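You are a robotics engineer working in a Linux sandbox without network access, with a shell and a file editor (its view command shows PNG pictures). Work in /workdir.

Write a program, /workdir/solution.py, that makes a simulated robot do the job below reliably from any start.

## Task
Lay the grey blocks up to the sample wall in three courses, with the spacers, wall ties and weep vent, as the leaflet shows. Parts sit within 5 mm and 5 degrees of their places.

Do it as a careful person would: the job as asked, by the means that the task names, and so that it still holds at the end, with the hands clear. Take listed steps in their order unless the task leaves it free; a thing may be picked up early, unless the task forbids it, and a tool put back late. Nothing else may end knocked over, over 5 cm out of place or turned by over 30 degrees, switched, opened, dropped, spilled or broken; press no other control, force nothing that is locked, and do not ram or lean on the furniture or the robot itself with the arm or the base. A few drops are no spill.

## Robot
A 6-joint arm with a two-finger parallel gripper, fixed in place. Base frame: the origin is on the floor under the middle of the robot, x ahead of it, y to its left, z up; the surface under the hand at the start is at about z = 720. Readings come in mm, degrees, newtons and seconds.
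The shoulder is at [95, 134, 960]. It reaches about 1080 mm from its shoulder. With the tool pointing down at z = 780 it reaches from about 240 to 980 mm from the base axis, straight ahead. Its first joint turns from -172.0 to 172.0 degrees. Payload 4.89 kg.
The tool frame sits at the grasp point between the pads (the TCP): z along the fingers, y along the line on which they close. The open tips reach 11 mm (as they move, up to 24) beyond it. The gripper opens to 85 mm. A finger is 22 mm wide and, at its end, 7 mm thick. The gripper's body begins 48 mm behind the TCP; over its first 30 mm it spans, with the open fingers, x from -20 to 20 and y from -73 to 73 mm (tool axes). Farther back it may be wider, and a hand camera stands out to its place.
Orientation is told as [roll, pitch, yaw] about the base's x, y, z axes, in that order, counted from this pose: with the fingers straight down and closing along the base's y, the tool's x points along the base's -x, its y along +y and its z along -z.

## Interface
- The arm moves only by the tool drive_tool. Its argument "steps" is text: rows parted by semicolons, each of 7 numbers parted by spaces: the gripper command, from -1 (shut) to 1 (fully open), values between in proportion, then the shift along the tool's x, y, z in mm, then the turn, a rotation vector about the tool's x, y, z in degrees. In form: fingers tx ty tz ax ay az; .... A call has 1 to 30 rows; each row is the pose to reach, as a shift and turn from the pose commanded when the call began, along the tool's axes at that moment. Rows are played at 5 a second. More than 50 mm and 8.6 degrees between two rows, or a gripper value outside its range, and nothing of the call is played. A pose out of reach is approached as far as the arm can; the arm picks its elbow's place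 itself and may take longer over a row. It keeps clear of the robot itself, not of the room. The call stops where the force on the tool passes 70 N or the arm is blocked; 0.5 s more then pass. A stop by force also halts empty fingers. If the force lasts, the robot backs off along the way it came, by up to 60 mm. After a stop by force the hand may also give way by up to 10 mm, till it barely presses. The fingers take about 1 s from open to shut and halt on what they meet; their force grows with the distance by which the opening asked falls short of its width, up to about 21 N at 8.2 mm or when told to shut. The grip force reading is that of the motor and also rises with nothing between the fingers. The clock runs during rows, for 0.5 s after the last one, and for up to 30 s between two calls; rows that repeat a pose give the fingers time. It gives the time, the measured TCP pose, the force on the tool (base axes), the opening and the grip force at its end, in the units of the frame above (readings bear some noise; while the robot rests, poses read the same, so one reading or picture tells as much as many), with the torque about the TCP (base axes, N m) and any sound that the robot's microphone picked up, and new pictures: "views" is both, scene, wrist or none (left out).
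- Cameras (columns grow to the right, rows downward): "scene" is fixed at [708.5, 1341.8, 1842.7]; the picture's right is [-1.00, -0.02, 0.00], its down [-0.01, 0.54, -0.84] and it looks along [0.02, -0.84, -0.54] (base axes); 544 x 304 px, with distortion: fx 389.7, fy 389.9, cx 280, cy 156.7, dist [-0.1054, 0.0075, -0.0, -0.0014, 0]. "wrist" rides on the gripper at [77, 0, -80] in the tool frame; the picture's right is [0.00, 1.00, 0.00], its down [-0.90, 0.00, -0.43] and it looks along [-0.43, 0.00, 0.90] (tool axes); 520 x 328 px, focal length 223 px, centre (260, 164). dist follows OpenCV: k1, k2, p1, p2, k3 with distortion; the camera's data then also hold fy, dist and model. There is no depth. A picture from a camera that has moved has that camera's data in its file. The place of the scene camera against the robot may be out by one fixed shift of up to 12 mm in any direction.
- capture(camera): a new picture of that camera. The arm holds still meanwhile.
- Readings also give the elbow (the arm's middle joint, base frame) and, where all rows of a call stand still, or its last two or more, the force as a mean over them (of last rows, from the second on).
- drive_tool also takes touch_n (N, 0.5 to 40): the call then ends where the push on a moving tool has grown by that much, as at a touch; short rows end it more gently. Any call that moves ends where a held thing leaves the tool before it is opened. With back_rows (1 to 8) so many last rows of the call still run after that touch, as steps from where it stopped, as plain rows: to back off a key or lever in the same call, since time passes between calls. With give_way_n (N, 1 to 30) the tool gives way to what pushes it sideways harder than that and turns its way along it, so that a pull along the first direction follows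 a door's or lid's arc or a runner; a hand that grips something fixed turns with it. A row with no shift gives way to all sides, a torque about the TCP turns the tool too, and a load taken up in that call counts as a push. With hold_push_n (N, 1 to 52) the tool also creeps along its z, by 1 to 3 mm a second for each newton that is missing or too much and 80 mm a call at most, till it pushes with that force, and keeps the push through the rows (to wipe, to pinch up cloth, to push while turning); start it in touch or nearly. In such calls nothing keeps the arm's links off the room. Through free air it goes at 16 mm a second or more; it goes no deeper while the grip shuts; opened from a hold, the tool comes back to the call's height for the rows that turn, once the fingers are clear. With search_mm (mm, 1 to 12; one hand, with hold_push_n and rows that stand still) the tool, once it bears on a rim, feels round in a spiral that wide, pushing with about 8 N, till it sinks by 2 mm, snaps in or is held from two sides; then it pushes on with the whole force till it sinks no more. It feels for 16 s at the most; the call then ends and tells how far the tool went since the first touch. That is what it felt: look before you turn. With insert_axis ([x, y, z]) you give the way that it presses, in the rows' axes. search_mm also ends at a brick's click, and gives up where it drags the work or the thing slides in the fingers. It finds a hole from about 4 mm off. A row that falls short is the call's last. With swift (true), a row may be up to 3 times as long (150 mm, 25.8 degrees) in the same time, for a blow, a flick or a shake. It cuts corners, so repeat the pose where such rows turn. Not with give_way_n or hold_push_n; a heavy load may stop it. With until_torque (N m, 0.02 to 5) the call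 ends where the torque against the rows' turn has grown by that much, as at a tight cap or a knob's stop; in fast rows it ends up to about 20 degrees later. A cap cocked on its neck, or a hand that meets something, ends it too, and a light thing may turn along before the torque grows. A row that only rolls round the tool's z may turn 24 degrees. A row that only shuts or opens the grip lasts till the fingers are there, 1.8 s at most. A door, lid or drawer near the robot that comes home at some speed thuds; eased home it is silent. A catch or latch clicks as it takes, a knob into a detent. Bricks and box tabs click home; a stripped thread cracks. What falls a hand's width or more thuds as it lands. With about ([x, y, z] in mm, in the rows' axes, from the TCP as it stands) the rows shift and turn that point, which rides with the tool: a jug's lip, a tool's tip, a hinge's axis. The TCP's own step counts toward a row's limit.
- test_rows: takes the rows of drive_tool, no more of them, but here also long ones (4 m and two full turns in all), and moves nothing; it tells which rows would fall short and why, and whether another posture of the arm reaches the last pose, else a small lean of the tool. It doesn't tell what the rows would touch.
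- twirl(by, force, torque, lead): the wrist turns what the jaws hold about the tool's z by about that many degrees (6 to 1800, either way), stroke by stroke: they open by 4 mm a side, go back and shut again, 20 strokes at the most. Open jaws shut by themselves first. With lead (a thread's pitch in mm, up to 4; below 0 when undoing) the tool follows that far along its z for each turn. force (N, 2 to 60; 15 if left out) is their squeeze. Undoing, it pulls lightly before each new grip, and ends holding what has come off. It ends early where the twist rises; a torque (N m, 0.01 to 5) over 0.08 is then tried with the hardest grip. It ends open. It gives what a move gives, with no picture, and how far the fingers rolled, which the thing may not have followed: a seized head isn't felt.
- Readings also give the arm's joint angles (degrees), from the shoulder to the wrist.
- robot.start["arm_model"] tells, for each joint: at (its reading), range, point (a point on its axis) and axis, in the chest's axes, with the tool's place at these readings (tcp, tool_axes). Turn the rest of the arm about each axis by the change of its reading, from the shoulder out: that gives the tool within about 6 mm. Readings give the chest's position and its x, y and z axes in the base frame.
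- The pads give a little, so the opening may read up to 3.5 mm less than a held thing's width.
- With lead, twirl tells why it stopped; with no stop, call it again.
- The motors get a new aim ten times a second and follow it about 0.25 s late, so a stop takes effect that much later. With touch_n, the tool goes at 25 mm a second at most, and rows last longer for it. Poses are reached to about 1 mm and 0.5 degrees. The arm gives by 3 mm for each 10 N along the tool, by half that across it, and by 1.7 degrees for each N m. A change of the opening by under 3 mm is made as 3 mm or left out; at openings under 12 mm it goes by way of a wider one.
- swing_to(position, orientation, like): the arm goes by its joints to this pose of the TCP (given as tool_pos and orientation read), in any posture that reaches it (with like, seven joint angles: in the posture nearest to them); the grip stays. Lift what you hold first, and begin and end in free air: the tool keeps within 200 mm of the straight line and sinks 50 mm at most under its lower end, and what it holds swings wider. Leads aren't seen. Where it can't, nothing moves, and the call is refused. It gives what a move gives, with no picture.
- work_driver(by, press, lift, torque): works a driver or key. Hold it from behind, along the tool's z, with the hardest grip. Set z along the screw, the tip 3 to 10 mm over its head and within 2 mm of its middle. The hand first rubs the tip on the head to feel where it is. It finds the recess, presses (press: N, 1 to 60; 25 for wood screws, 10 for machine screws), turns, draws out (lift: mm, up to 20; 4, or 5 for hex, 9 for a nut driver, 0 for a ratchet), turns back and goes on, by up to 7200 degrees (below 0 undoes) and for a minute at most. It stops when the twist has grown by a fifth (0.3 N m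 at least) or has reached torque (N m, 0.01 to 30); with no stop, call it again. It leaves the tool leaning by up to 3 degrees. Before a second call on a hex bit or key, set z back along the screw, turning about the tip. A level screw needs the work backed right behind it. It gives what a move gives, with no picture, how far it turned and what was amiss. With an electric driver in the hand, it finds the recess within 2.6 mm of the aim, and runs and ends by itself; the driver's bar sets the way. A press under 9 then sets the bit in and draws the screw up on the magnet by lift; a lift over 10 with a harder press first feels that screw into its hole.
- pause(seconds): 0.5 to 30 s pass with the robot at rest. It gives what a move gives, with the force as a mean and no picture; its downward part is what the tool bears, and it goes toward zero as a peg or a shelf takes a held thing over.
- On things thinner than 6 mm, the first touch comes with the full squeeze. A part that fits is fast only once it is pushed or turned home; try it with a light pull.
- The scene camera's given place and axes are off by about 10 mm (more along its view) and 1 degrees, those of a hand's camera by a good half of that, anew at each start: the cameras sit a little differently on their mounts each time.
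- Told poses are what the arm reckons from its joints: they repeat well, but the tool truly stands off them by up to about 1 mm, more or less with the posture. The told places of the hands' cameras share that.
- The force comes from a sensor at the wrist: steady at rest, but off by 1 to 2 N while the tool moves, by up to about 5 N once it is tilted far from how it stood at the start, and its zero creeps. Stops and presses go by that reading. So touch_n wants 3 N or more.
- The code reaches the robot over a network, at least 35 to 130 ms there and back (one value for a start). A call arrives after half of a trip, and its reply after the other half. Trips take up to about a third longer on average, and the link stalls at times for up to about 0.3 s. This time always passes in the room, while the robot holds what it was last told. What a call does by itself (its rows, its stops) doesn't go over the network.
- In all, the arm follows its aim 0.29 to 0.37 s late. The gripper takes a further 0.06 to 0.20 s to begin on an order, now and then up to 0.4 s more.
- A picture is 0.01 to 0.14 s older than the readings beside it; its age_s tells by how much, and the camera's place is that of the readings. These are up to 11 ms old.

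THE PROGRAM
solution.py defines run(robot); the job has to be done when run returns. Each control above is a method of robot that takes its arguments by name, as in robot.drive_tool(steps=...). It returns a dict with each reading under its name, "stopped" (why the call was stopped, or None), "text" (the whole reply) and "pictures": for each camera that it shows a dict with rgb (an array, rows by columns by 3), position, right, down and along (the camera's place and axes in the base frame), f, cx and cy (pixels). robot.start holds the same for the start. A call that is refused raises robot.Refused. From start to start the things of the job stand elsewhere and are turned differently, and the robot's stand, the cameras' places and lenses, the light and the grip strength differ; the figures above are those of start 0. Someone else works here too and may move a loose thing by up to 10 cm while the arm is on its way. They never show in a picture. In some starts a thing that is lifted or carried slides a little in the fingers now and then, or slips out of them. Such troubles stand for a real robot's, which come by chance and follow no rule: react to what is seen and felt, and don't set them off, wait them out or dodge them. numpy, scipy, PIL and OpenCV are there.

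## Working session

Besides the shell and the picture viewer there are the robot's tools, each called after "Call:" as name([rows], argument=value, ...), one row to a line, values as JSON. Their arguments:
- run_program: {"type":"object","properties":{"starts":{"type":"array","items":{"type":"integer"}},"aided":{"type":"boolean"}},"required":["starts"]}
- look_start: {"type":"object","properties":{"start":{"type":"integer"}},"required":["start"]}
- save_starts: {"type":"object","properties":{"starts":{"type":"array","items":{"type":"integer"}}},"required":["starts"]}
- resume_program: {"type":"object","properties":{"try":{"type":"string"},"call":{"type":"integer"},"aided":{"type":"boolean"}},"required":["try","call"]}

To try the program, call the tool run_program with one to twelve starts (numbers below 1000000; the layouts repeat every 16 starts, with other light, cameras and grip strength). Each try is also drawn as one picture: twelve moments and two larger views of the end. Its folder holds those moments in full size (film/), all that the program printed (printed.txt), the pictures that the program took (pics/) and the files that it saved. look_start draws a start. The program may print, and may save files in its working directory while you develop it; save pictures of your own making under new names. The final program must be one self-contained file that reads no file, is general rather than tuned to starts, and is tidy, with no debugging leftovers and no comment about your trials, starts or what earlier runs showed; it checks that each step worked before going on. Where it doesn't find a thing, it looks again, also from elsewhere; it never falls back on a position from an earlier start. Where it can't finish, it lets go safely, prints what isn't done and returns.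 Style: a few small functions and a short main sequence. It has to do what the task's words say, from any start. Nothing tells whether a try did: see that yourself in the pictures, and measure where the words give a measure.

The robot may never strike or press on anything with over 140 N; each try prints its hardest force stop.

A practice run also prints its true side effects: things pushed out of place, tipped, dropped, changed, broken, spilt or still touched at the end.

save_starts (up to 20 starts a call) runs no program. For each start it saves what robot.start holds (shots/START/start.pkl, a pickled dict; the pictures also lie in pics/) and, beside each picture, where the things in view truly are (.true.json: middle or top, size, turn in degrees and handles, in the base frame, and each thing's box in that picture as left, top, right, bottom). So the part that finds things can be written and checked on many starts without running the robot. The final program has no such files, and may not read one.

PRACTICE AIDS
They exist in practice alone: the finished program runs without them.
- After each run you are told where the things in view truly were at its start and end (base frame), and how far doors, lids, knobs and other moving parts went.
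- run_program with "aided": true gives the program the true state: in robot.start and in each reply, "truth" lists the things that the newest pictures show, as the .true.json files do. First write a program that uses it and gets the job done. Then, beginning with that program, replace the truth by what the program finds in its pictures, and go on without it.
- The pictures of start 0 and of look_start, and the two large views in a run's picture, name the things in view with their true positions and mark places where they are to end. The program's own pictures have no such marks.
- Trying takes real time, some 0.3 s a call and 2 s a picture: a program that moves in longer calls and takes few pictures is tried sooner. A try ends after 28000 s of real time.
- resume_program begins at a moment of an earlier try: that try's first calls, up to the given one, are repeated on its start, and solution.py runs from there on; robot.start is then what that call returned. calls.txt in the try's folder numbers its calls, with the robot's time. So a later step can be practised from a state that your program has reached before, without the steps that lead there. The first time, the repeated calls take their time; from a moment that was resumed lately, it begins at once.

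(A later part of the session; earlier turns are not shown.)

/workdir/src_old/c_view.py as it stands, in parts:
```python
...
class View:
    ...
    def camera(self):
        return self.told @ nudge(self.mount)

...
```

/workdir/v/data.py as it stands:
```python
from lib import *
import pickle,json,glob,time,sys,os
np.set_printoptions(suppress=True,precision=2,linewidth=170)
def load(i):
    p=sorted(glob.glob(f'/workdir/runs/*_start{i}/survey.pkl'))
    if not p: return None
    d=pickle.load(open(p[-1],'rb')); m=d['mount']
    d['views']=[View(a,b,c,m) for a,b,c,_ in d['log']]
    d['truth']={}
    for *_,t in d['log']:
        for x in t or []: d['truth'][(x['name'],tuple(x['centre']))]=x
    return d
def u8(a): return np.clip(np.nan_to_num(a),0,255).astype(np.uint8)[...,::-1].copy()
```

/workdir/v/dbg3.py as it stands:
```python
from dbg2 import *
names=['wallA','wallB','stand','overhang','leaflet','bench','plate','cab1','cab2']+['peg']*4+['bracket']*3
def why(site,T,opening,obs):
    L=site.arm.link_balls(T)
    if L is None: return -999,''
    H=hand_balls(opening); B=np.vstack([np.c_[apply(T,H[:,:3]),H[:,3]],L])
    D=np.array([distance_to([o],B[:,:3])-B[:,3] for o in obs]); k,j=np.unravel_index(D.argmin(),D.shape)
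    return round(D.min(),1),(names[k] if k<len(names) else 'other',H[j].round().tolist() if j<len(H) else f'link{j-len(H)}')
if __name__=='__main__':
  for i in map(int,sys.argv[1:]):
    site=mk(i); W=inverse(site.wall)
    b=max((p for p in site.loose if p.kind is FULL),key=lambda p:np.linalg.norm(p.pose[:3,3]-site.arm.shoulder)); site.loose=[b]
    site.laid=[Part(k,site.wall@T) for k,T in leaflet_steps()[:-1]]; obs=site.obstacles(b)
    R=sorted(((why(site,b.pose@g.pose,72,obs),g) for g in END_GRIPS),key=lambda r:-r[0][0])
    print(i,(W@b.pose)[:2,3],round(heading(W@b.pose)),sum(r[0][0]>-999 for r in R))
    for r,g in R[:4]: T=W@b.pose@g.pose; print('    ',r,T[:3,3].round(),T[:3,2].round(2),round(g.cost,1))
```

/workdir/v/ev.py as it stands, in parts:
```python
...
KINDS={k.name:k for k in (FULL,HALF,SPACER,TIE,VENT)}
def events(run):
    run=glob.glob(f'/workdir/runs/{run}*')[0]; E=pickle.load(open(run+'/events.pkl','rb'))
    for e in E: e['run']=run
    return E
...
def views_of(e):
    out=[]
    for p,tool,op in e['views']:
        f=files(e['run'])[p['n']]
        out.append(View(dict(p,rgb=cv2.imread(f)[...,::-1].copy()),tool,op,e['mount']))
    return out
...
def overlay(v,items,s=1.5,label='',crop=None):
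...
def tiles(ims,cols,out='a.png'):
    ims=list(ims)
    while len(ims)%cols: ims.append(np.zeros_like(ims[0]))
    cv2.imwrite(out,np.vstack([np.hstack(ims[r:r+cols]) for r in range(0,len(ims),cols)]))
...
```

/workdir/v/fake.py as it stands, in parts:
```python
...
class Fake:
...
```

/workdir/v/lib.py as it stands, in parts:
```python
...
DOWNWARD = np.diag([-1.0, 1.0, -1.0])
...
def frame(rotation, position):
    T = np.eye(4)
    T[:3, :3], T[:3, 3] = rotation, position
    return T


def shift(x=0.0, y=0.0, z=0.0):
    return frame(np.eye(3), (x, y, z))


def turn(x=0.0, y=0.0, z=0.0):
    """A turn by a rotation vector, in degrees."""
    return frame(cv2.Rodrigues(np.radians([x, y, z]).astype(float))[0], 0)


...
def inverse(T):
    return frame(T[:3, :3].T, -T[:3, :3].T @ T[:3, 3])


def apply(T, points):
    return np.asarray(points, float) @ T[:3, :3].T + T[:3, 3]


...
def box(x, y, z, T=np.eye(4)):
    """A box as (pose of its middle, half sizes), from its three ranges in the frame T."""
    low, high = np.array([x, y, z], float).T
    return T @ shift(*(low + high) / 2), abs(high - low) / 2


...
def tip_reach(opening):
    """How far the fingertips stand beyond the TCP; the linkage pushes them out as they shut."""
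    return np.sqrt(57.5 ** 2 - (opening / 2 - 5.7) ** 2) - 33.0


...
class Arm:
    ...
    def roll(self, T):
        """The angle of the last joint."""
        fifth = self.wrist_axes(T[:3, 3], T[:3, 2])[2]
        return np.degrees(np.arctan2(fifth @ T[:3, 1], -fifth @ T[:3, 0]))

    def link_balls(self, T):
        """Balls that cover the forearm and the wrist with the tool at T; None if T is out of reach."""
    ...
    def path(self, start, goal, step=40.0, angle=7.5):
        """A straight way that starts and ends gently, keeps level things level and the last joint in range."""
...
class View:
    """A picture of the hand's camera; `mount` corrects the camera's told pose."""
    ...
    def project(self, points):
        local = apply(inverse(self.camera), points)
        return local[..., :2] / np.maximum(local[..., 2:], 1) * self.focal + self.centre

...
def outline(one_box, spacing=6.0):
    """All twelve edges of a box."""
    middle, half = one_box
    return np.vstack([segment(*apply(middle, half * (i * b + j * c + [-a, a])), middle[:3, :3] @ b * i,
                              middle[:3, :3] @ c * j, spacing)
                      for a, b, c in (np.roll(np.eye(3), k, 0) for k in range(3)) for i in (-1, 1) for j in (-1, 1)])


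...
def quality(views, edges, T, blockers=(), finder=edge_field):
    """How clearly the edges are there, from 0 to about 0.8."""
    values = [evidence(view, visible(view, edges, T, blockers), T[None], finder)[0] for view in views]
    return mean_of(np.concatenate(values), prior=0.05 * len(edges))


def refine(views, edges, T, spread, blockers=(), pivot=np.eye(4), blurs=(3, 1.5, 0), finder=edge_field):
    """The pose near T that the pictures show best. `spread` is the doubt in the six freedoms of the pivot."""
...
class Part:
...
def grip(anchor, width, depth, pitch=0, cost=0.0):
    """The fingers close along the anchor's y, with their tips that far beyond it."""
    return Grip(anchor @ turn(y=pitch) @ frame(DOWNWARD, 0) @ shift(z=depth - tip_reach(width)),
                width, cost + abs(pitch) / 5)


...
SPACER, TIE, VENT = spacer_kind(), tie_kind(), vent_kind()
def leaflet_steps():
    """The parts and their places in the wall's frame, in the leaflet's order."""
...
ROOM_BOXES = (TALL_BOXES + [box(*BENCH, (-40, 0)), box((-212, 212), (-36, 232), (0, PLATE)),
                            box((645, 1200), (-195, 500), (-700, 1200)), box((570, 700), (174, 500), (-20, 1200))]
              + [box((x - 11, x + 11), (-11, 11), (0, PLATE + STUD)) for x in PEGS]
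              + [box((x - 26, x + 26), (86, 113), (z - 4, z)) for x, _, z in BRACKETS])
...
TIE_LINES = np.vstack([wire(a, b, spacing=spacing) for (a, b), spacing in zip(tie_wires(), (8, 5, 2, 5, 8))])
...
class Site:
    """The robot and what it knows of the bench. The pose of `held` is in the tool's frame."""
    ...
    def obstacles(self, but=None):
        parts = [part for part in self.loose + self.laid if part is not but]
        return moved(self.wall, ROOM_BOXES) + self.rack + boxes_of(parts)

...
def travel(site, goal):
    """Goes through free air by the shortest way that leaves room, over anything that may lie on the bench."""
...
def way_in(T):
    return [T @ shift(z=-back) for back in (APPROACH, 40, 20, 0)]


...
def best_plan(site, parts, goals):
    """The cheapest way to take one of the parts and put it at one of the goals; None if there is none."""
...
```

View /workdir/v/a.png

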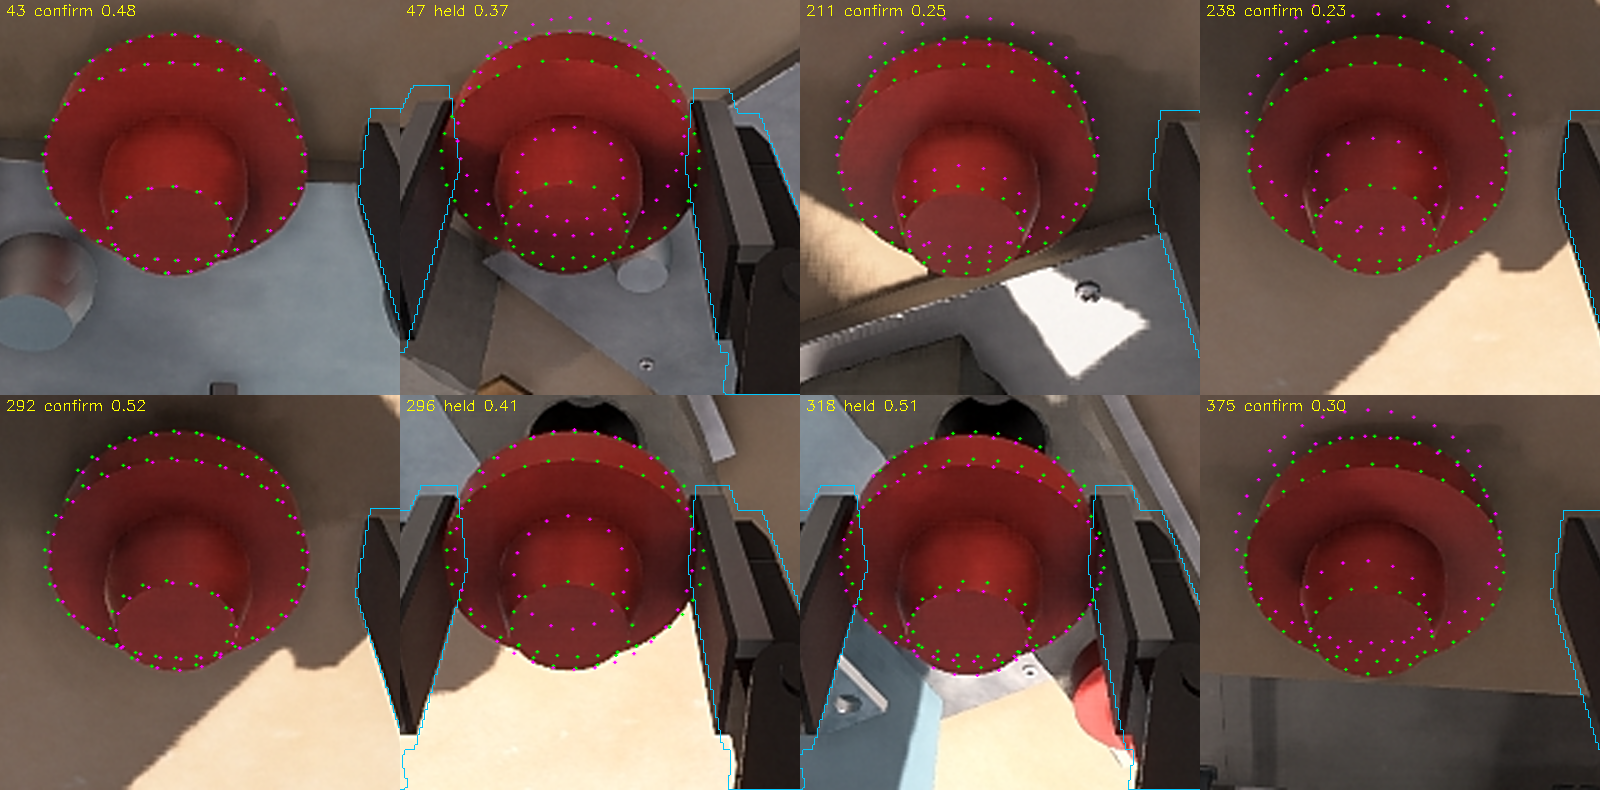

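```bash
cd /workdir/v; grep -n "tie" ../runs/010_start1/printed.txt | grep -v survey | head -40 | cut -c1-130; python3 ev.py 010 1.6 4 "(135,385,40,328)" 99 132 199 203 713 715 722 724
```

```text
166:[671 t1231] confirm tie q0.43 at 346.1 327.2 27.5 | -3.1 -18.1 155.7 d -3.2 4.4 -3.6 -2.3 -2.9 2.6 ERR [-14.7 191.3 -23.7] yaw
167:[671 t1231] plan tie cost 7.4 open 62.8 tilt 18
170:[700 t1286] confirm tie q0.41 at 344.7 331.5 22.2 | 0.5 -14.0 153.1 d -3.0 0.9 -9.3 0.1 0.4 0.5 ERR [-15.5 191.9 -25.7] yaw -1
171:[700 t1286] plan tie cost 9.1 open 62.8 tilt 1
172:[702 t1289] confirm tie q0.44 at 343.2 331.2 22.5 | 0.9 -14.0 151.4 d 1.3 0.9 0.0 0.0 0.0 -1.7 ERR [-17.7 190.3 -25.4] yaw -2.
173:[705 t1293] confirm tie q0.39 at 343.0 333.7 22.8 | 0.6 -14.0 152.4 d 1.4 -2.1 0.0 -0.0 -0.0 1.0 ERR [-17.5 193.7 -25.1] yaw -
175:[709 t1305] held tie q0.50 at -101.2 95.1 126.8 | 1.2 -0.6 89.8 d 0.3 -0.4 7.2 1.4 -0.6 -0.2 ERR [-49.6  43.6  40.9] yaw 37.7 
177:[713 t1310] held tie q0.44 at -103.1 92.4 70.1 | -7.3 -6.3 90.6 d -3.0 1.2 -1.6 -7.7 -6.4 0.0 ERR [ 3.1 42.2 13.1] yaw 0.6 til
178:[715 t1312] held tie q0.41 at -102.0 91.8 113.3 | -3.9 -6.3 90.4 d 0.4 -0.8 2.3 4.2 0.0 -0.3 ERR [-48.6  42.1  22.2] yaw 38.3 
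179:looking again: the tie has slid too far in the fingers
180:[718 t1318] held tie q0.47 at -270.1 154.9 102.0 | 1.2 -8.5 90.6 d 2.6 -0.3 -2.0 1.2 7.0 0.8 ERR [-114.6  106.2    8.9] yaw 15
182:[722 t1324] held tie q0.36 at -267.9 149.2 25.3 | -6.4 -25.5 88.8 d -3.6 -2.4 -4.8 -6.9 -9.9 -1.9 ERR [-111.8  109.4  -81.5] y
183:[724 t1325] held tie q0.55 at -270.2 150.0 78.4 | -0.7 -17.5 90.2 d 4.4 1.7 6.5 6.2 7.9 1.8 ERR [-114.6  105.5  -22.3] yaw 15.
185:[728 t1331] held tie q0.38 at -268.0 150.4 23.7 | -6.4 -27.7 88.7 d -2.7 -1.8 -6.9 -6.7 -11.7 -2.0 ERR [-112.   112.1  -84.7] 
186:[730 t1332] held tie q0.55 at -270.9 153.1 74.0 | -1.1 -12.2 90.0 d 3.9 1.6 3.3 5.7 14.6 2.2 ERR [-115.3  106.   -22.4] yaw 15
188:[734 t1338] held tie q0.38 at -267.9 151.3 27.0 | -6.9 -28.7 88.9 d -3.3 -2.1 -3.9 -7.3 -13.2 -2.1 ERR [-111.5  113.7  -82.1] 
189:[736 t1339] held tie q0.56 at -269.5 152.7 78.2 | 0.6 -16.9 90.3 d 4.5 1.1 5.2 8.1 12.0 1.9 ERR [-114.1  108.   -22.1] yaw 15.
191:[740 t1344] held tie q0.35 at -269.0 146.6 24.8 | -7.2 -28.9 89.3 d -4.8 -1.4 -4.9 -7.4 -13.6 -1.8 ERR [-112.3  109.1  -84.5] 
192:[742 t1346] held tie q0.51 at -270.3 150.0 75.0 | -1.6 -14.7 90.0 d 5.6 1.5 2.6 6.0 14.4 2.3 ERR [-114.7  104.1  -23.4] yaw 14
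194:[746 t1352] held tie q0.43 at -269.9 153.4 25.7 | -4.3 -25.6 87.9 d 0.2 -1.9 -6.3 -4.9 -10.2 -2.2 ERR [-115.   113.8  -81.3] y
195:[748 t1353] held tie q0.57 at -271.6 150.3 77.2 | 1.9 -16.4 90.0 d 0.5 0.9 7.1 6.8 9.8 1.7 ERR [-116.9  105.3  -22.7] yaw 14.9
197:[752 t1359] held tie q0.32 at -267.3 152.5 18.9 | -11.2 -28.0 89.2 d -1.7 -0.7 -11.6 -11.5 -12.3 -1.7 ERR [-109.6  114.3  -89.
198:stopped: the tie does not go into its place; not laid: tie, tie, block, half block, half block, spacer, spacer, spacer, spacer
```

View /workdir/v/a.png

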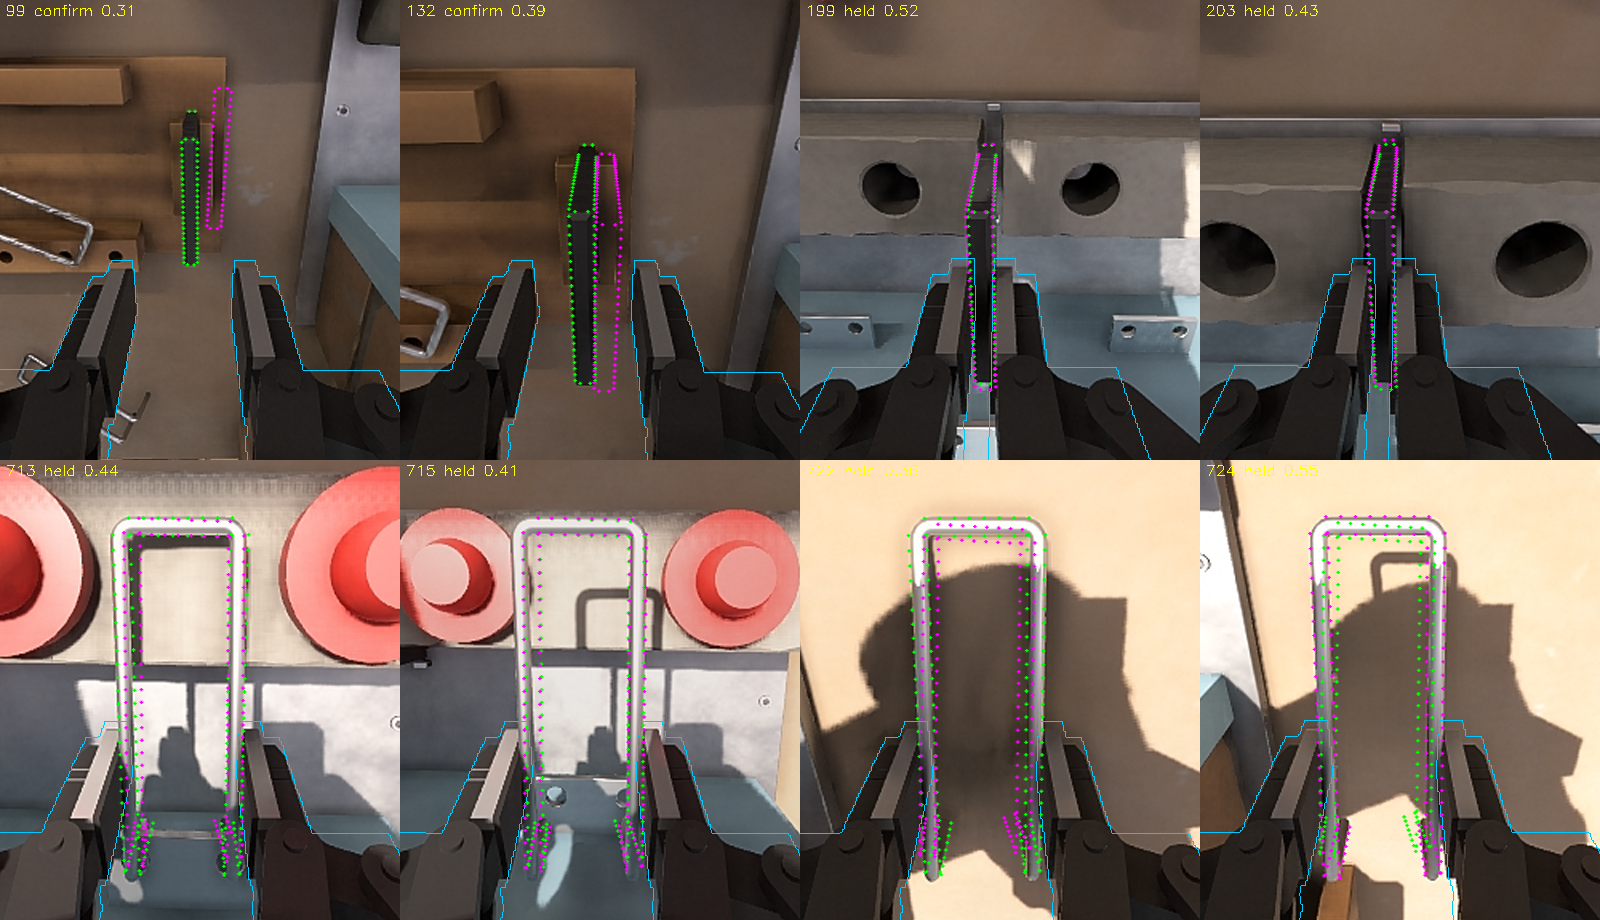

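```bash
cd /workdir/v; sed -n '166,176p' ../runs/010_start1/printed.txt | cut -c1-100; python3 - <<'E'
from ev import *
E=events('010')
for n in (713,724):
    e=[e for e in E if e['n']==n and e['part']][0]
    print([t for t in e['truth'] if 'tie' in t['name']])
ims=[]
for n in (700,):
    e=[e for e in E if e['n']==n and e['part']][0]
    for v in views_of(e):
        c=v.project(apply(e['T'],(-53,0,-8))).astype(int); c=np.clip(c,[85,70],[435,258])
        ims.append(overlay(v,[(TIE_LINES,e['T'],(255,0,255))],3,str(n),(c[0]-85,c[0]+85,c[1]-70,c[1]+70)))
for n,crop in ((724,(175,345,60,200)),(724,(175,345,188,328)),(709,(175,345,188,328))):
    e=[e for e in E if e['n']==n and e['part']][0]
    ims.append(overlay(views_of(e)[0],[],3,str(n),crop))
tiles(ims,3)
E
```

```text
[671 t1231] confirm tie q0.43 at 346.1 327.2 27.5 | -3.1 -18.1 155.7 d -3.2 4.4 -3.6 -2.3 -2.9 2.6 E
[671 t1231] plan tie cost 7.4 open 62.8 tilt 18
looking again: stopped in row 5: the arm was blocked (forearm on something outside); the commanded p
[694 t1267] survey block(-413,-29), block(-445,-123), block(431,-161), half block(414,-53), half blo
[700 t1286] confirm tie q0.41 at 344.7 331.5 22.2 | 0.5 -14.0 153.1 d -3.0 0.9 -9.3 0.1 0.4 0.5 ERR 
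[700 t1286] plan tie cost 9.1 open 62.8 tilt 1
[702 t1289] confirm tie q0.44 at 343.2 331.2 22.5 | 0.9 -14.0 151.4 d 1.3 0.9 0.0 0.0 0.0 -1.7 ERR [
[705 t1293] confirm tie q0.39 at 343.0 333.7 22.8 | 0.6 -14.0 152.4 d 1.4 -2.1 0.0 -0.0 -0.0 1.0 ERR
[706 t1295] shut 36.4
[709 t1305] held tie q0.50 at -101.2 95.1 126.8 | 1.2 -0.6 89.8 d 0.3 -0.4 7.2 1.4 -0.6 -0.2 ERR [-4
[712 t1310] down stopped in row 3: the force on the tool  [ 0.5 -0.  -4.2]
[{'name': 'wall tie', 'centre': [448.0, -603.0, 740.0], 'size': [37.0, 112.0, 33.0], 'yaw': 109.0, 'tilt': 0, 'foot_top_z': [724.0, 757.0]}]
[{'name': 'wall tie', 'centre': [448.0, -603.0, 740.0], 'size': [37.0, 112.0, 33.0], 'yaw': 109.0, 'tilt': 0, 'foot_top_z': [724.0, 757.0]}]
```

View /workdir/v/a.png

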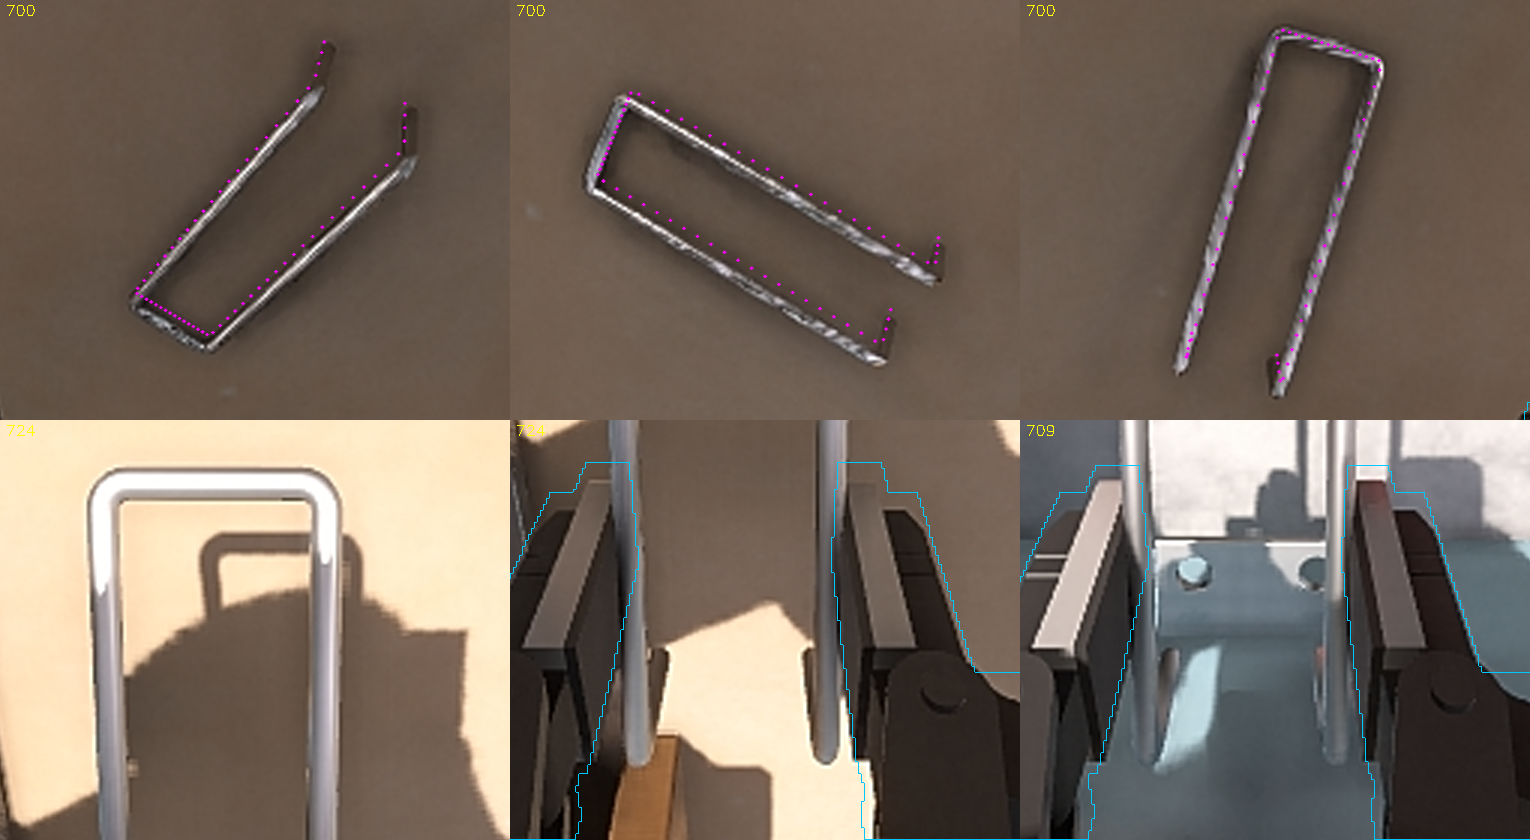

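```bash
cd /workdir/v; sed -n '168p' ../runs/010_start1/printed.txt; sed -n '668,677p' ../runs/010_start1/calls.txt; cat > dbg5.py <<'E'
from ev import *
from dbg3 import why,Fake
E=events('010'); e=[e for e in E if e['n']==671 and e['part']][0]
r=Fake(1); site=Site(r); site.wall=e['wall']; site.rack=e['rack']; site.loose=[Part(KINDS[n],T) for n,T in e['loose']]; site.laid=[Part(KINDS[n],T) for n,T in e['laid']]
p=Part(TIE,e['T']); site.loose.append(p); W=inverse(site.wall)
pl=best_plan(site,[p],[site.wall@leaflet_steps()[7][1]]); G=p.pose@pl.grip.pose
print(pl.cost,(W@G)[:3,3],(W@G)[:3,2])
for T in [v.tool for v in views_of(e)]+way_in(G):
    L=site.arm.link_balls(T); print((W@T)[:3,3].round(),why(site,T,63,site.obstacles(p)),'elbow',apply(W,L[0,:3]).round(),'end',apply(W,L[9,:3]).round())
E
python3 dbg5.py; python3 - <<'E'
from data import *
# finger symmetry against the calibrated mount
for i in range(16):
    d=load(i)
    if d is None: continue
    V=d['views'][-17:]; out=[]
    for v in V:
        v.rgb=v.shot[0]['rgb'].astype(np.float32); v.fields={}
    tip=tip_reach(85)
    Ed=np.vstack([outline(box((-11,11),(s*42.5,s*49.5),(tip-38,tip)),2) for s in (-1,1)])
    W=[View(*v.shot,d['mount']) for v in V]
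    for w,v in zip(W,V): w.rgb=v.rgb; w.camera=inverse(v.tool)@v.camera; w.eye=w.camera[:3,3]
    T=refine(W,Ed,np.eye(4),(1,1,1,0,0,0),blurs=(1.5,0,0))
    print(i,T[:3,3],round(quality(W,Ed,T),2),'mount',d['mount'])
E
```

```text
looking again: stopped in row 5: the arm was blocked (forearm on something outside); the commanded pose is now the measured one
668 1228.1 s drive_tool
669 1228.2 s capture
670 1231.2 s drive_tool
671 1231.3 s capture
672 1234.9 s drive_tool
673 1236.4 s drive_tool
674 1237.9 s drive_tool
675 1243.2 s drive_tool
676 1243.3 s capture
677 1245.6 s drive_tool
7.406024887660119 [372.77 314.13  34.7 ] [-0.26  0.18 -0.95]
[371. 311. 125.] (np.float64(32.3), ('cab2', 'link10')) elbow [ 364. -198.  381.] end [473. 178. 367.]
[383. 300. 125.] (np.float64(24.5), ('cab2', 'link10')) elbow [ 368. -207.  399.] end [483. 167. 368.]
[395. 307. 124.] (np.float64(15.8), ('cab2', 'link10')) elbow [ 373. -201.  382.] end [491. 172. 366.]
[391. 302. 101.] (np.float64(13.7), ('cab2', 'link9')) elbow [ 396. -233.  432.] end [540. 116. 324.]
[383. 307.  73.] (np.float64(11.6), ('cab2', 'link9')) elbow [ 395. -224.  417.] end [533. 122. 295.]
[378. 311.  54.] (np.float64(10.8), ('cab2', 'link9')) elbow [ 395. -219.  405.] end [529. 126. 276.]
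[373. 314.  35.] (np.float64(10.6), ('cab2', 'link9')) elbow [ 394. -213.  393.] end [525. 130. 257.]
0 [ 0.8   0.58 -0.09] 0.3 mount [-1.36 -3.27 13.56  0.    0.07 -0.82]
1 [-0.7  -0.86 -0.49] 0.3 mount [ 4.93 -4.78  5.33  0.43  0.13 -0.18]
2 [-0.18 -0.49 -0.42] 0.3 mount [-3.95  0.24 11.66 -0.5  -0.43 -0.42]
3 [ 0.72  0.16 -0.08] 0.34 mount [-0.32 -0.35  5.83  0.93 -0.19  0.08]
4 [ 0.41 -0.07 -0.04] 0.35 mount [ 2.13 -5.09 -5.68 -0.54 -0.27  0.17]
5 [ 0.62  0.74 -0.13] 0.32 mount [ 0.97  5.43 -0.14 -0.32  0.5  -0.45]
6 [ 0.06  0.71 -0.08] 0.31 mount [ 0.38  1.05 -6.07 -0.29 -0.16  0.12]
7 [ 1.06 -0.01 -1.21] 0.34 mount [ 0.17  7.45  8.34 -0.22  0.08  0.09]
8 [ 1.06  0.35 -0.74] 0.28 mount [-2.4  -0.21 11.98 -0.04 -0.72  0.  ]
9 [-0.27 -0.72 -0.26] 0.34 mount [ 1.03 -1.25  0.96  0.03  0.09 -0.05]
10 [ 0.03  0.77 -0.48] 0.33 mount [ 4.95 -3.26  4.92 -0.01  0.45  0.13]
11 [ 0.29  0.63 -0.56] 0.3 mount [-1.48 -2.14 -9.21 -0.41  0.3  -0.19]
13 [ 0.62 -0.41  0.01] 0.31 mount [ 1.11  7.46 -9.6   0.35 -0.14  0.17]
14 [ 1.14 -0.16 -1.4 ] 0.31 mount [ 1.02  5.88 -5.79  0.24 -0.54  0.26]
15 [ 0.37 -0.77  0.1 ] 0.28 mount [ 2.75  4.72 11.1   0.03  0.02  0.61]
```

```bash
cd /workdir/v; python3 - <<'E'
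from ev import *
R='/workdir/runs/008_start0'
F=sorted(glob.glob(R+'/pics/*_wrist.png'))[1:]
wall=shift(650.1,-232.3,720)@turn(z=-135); m=load(0)['mount']
ims=[]
for f in (F[0],F[2],F[4],F[6]):
    p=json.load(open(f[:-3]+'json')); p['rgb']=cv2.imread(f)[...,::-1].copy()
    T=frame(np.c_[p['right'],p['down'],p['along']],p['position'])
    v=View(p,T@shift(z=-300),85,m); v.rgb=p['rgb'].astype(np.float32)
    Ed=np.vstack([outline(b,12) for b in ROOM_BOXES[7:9]]); Ed=Ed[apply(inverse(v.camera)@wall,Ed[:,:3])[:,2]>30]
    im=overlay(v,[(Ed,wall,(0,255,0))],1.3,str(apply(inverse(wall),v.eye).round()))
    print(apply(inverse(wall),v.eye).round()); ims.append(np.clip(im[::-1,::-1]*1.6,0,255).astype(np.uint8))
a=cv2.imread(sorted(glob.glob('/workdir/runs/010_start1/film/*'))[10]); print(a.shape)
ims.append(cv2.resize(a[20:220,220:537],ims[0].shape[1::-1],interpolation=cv2.INTER_CUBIC))
a=cv2.imread('/workdir/shots/10/pics/000_scene.png'); ims.append(np.clip(cv2.resize(a[0:220,170:520],ims[0].shape[1::-1],interpolation=cv2.INTER_CUBIC)*1.3,0,255).astype(np.uint8))
tiles(ims,2)
E
```

```text
[ 385. -102.   99.]
[385.  58. 100.]
[385.  58. 269.]
[385. 213. 100.]
(400, 640, 3)
```

View /workdir/v/a.png

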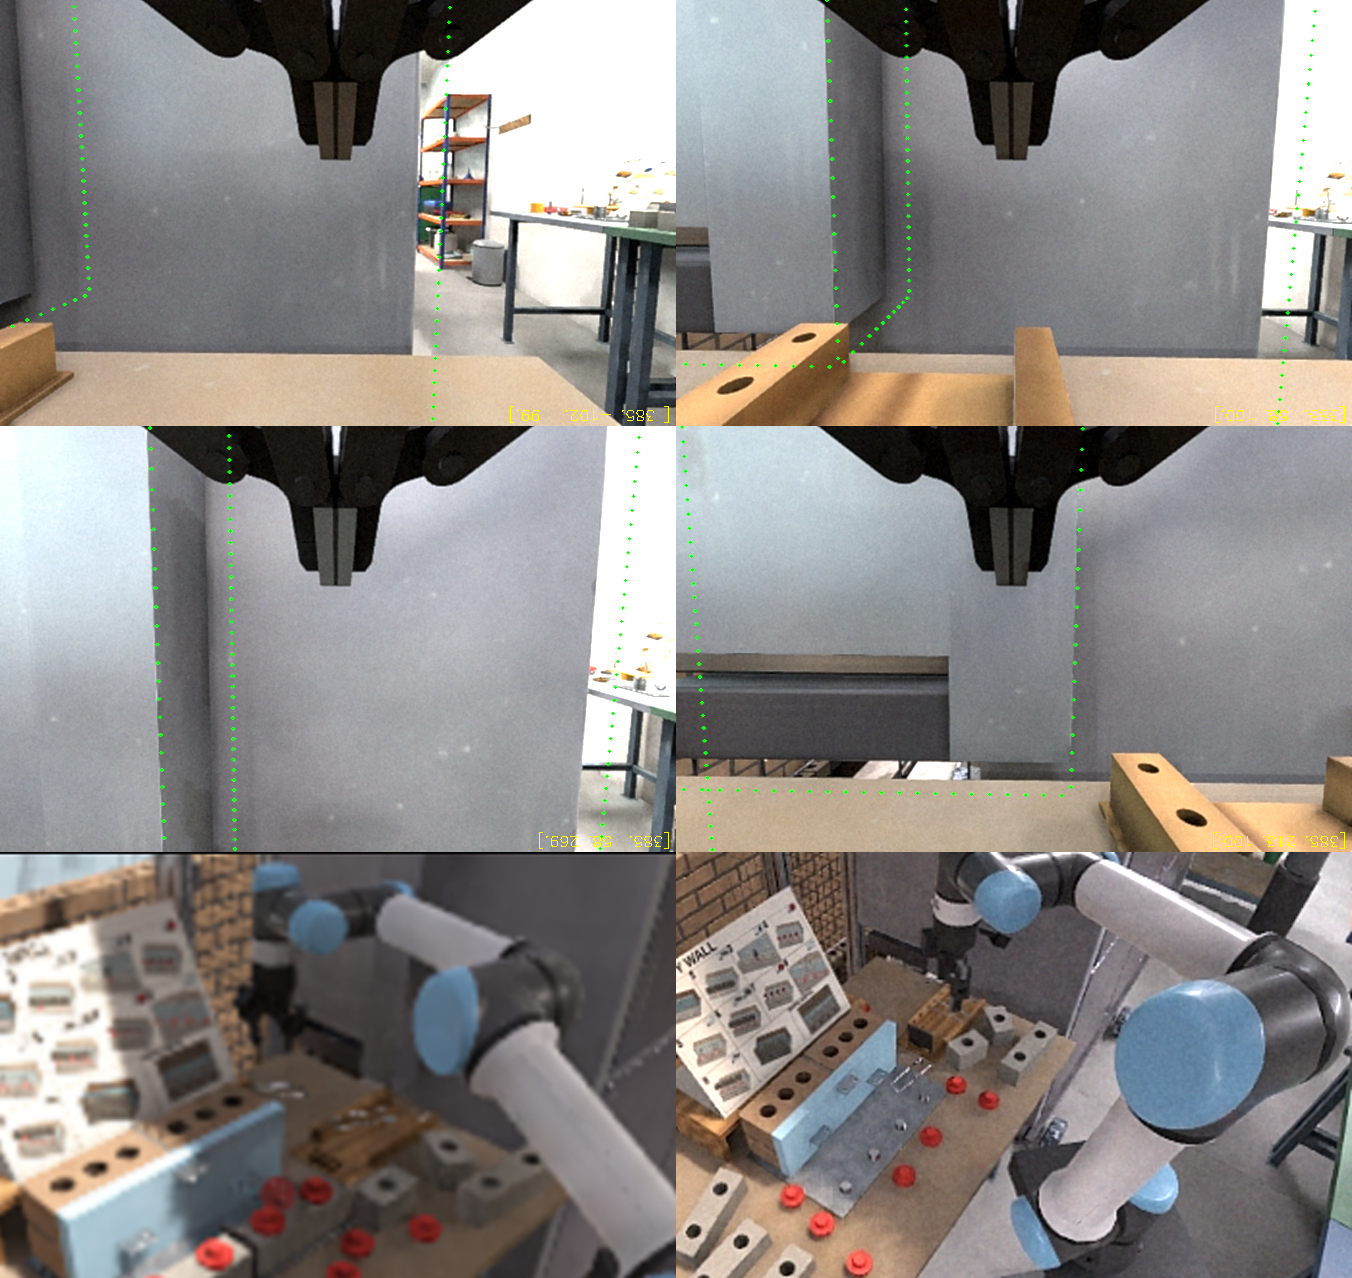

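```bash
cd /workdir/v; cat >> dbg5.py <<'E'
print('---')
T0=views_of(e)[-1].tool
r.site=site; site.arm.reply=dict(site.arm.reply,tool_pos=T0[:3,3],orientation=Rotation.from_matrix(T0[:3,:3]@DOWNWARD.T).as_euler('xyz',degrees=True)); site.arm.asked=pl.opening
def go(*stops,**o):
    for a,b in zip((T0,*stops),stops):
        for T in site.arm.path(a,b):
            L=site.arm.link_balls(T); print((W@T)[:3,3].round(),(W@T)[:3,2],why(site,T,63,site.obstacles(p)),'end',apply(W,L[9,:3]).round(),'fourth',apply(W,L[14,:3]).round(),round(site.arm.roll(T)))
site.go=go; travel(site,way_in(G)[0])
a=site.arm; print(a.upper,a.fore,a.offset,a.wrist,a.hand,a.shoulder)
E
python3 dbg5.py | sed -n '/---/,$p'
```

```text
---
[394. 306. 120.] [-0.04  0.03 -1.  ] (np.float64(9.9), ('cab2', 'link10')) end [499. 163. 361.] fourth [372. 205. 361.] -83
[393. 304. 113.] [-0.13  0.09 -0.99] (np.float64(6.5), ('cab2', 'link10')) end [516. 144. 348.] fourth [390. 189. 348.] -85
[392. 303. 105.] [-0.22  0.15 -0.97] (np.float64(10.2), ('cab2', 'link9')) end [532. 125. 333.] fourth [407. 174. 333.] -86
[391. 302. 101.] [-0.26  0.18 -0.95] (np.float64(13.7), ('cab2', 'link9')) end [540. 116. 324.] fourth [416. 167. 324.] -87
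[391. 302. 101.] [-0.26  0.18 -0.95] (np.float64(13.7), ('cab2', 'link9')) end [540. 116. 324.] fourth [416. 167. 324.] -87
425.03003214835394 391.9432216259412 134.00958000000003 99.98468999999997 241.98481 [ 60.   -0.1 960. ]
```

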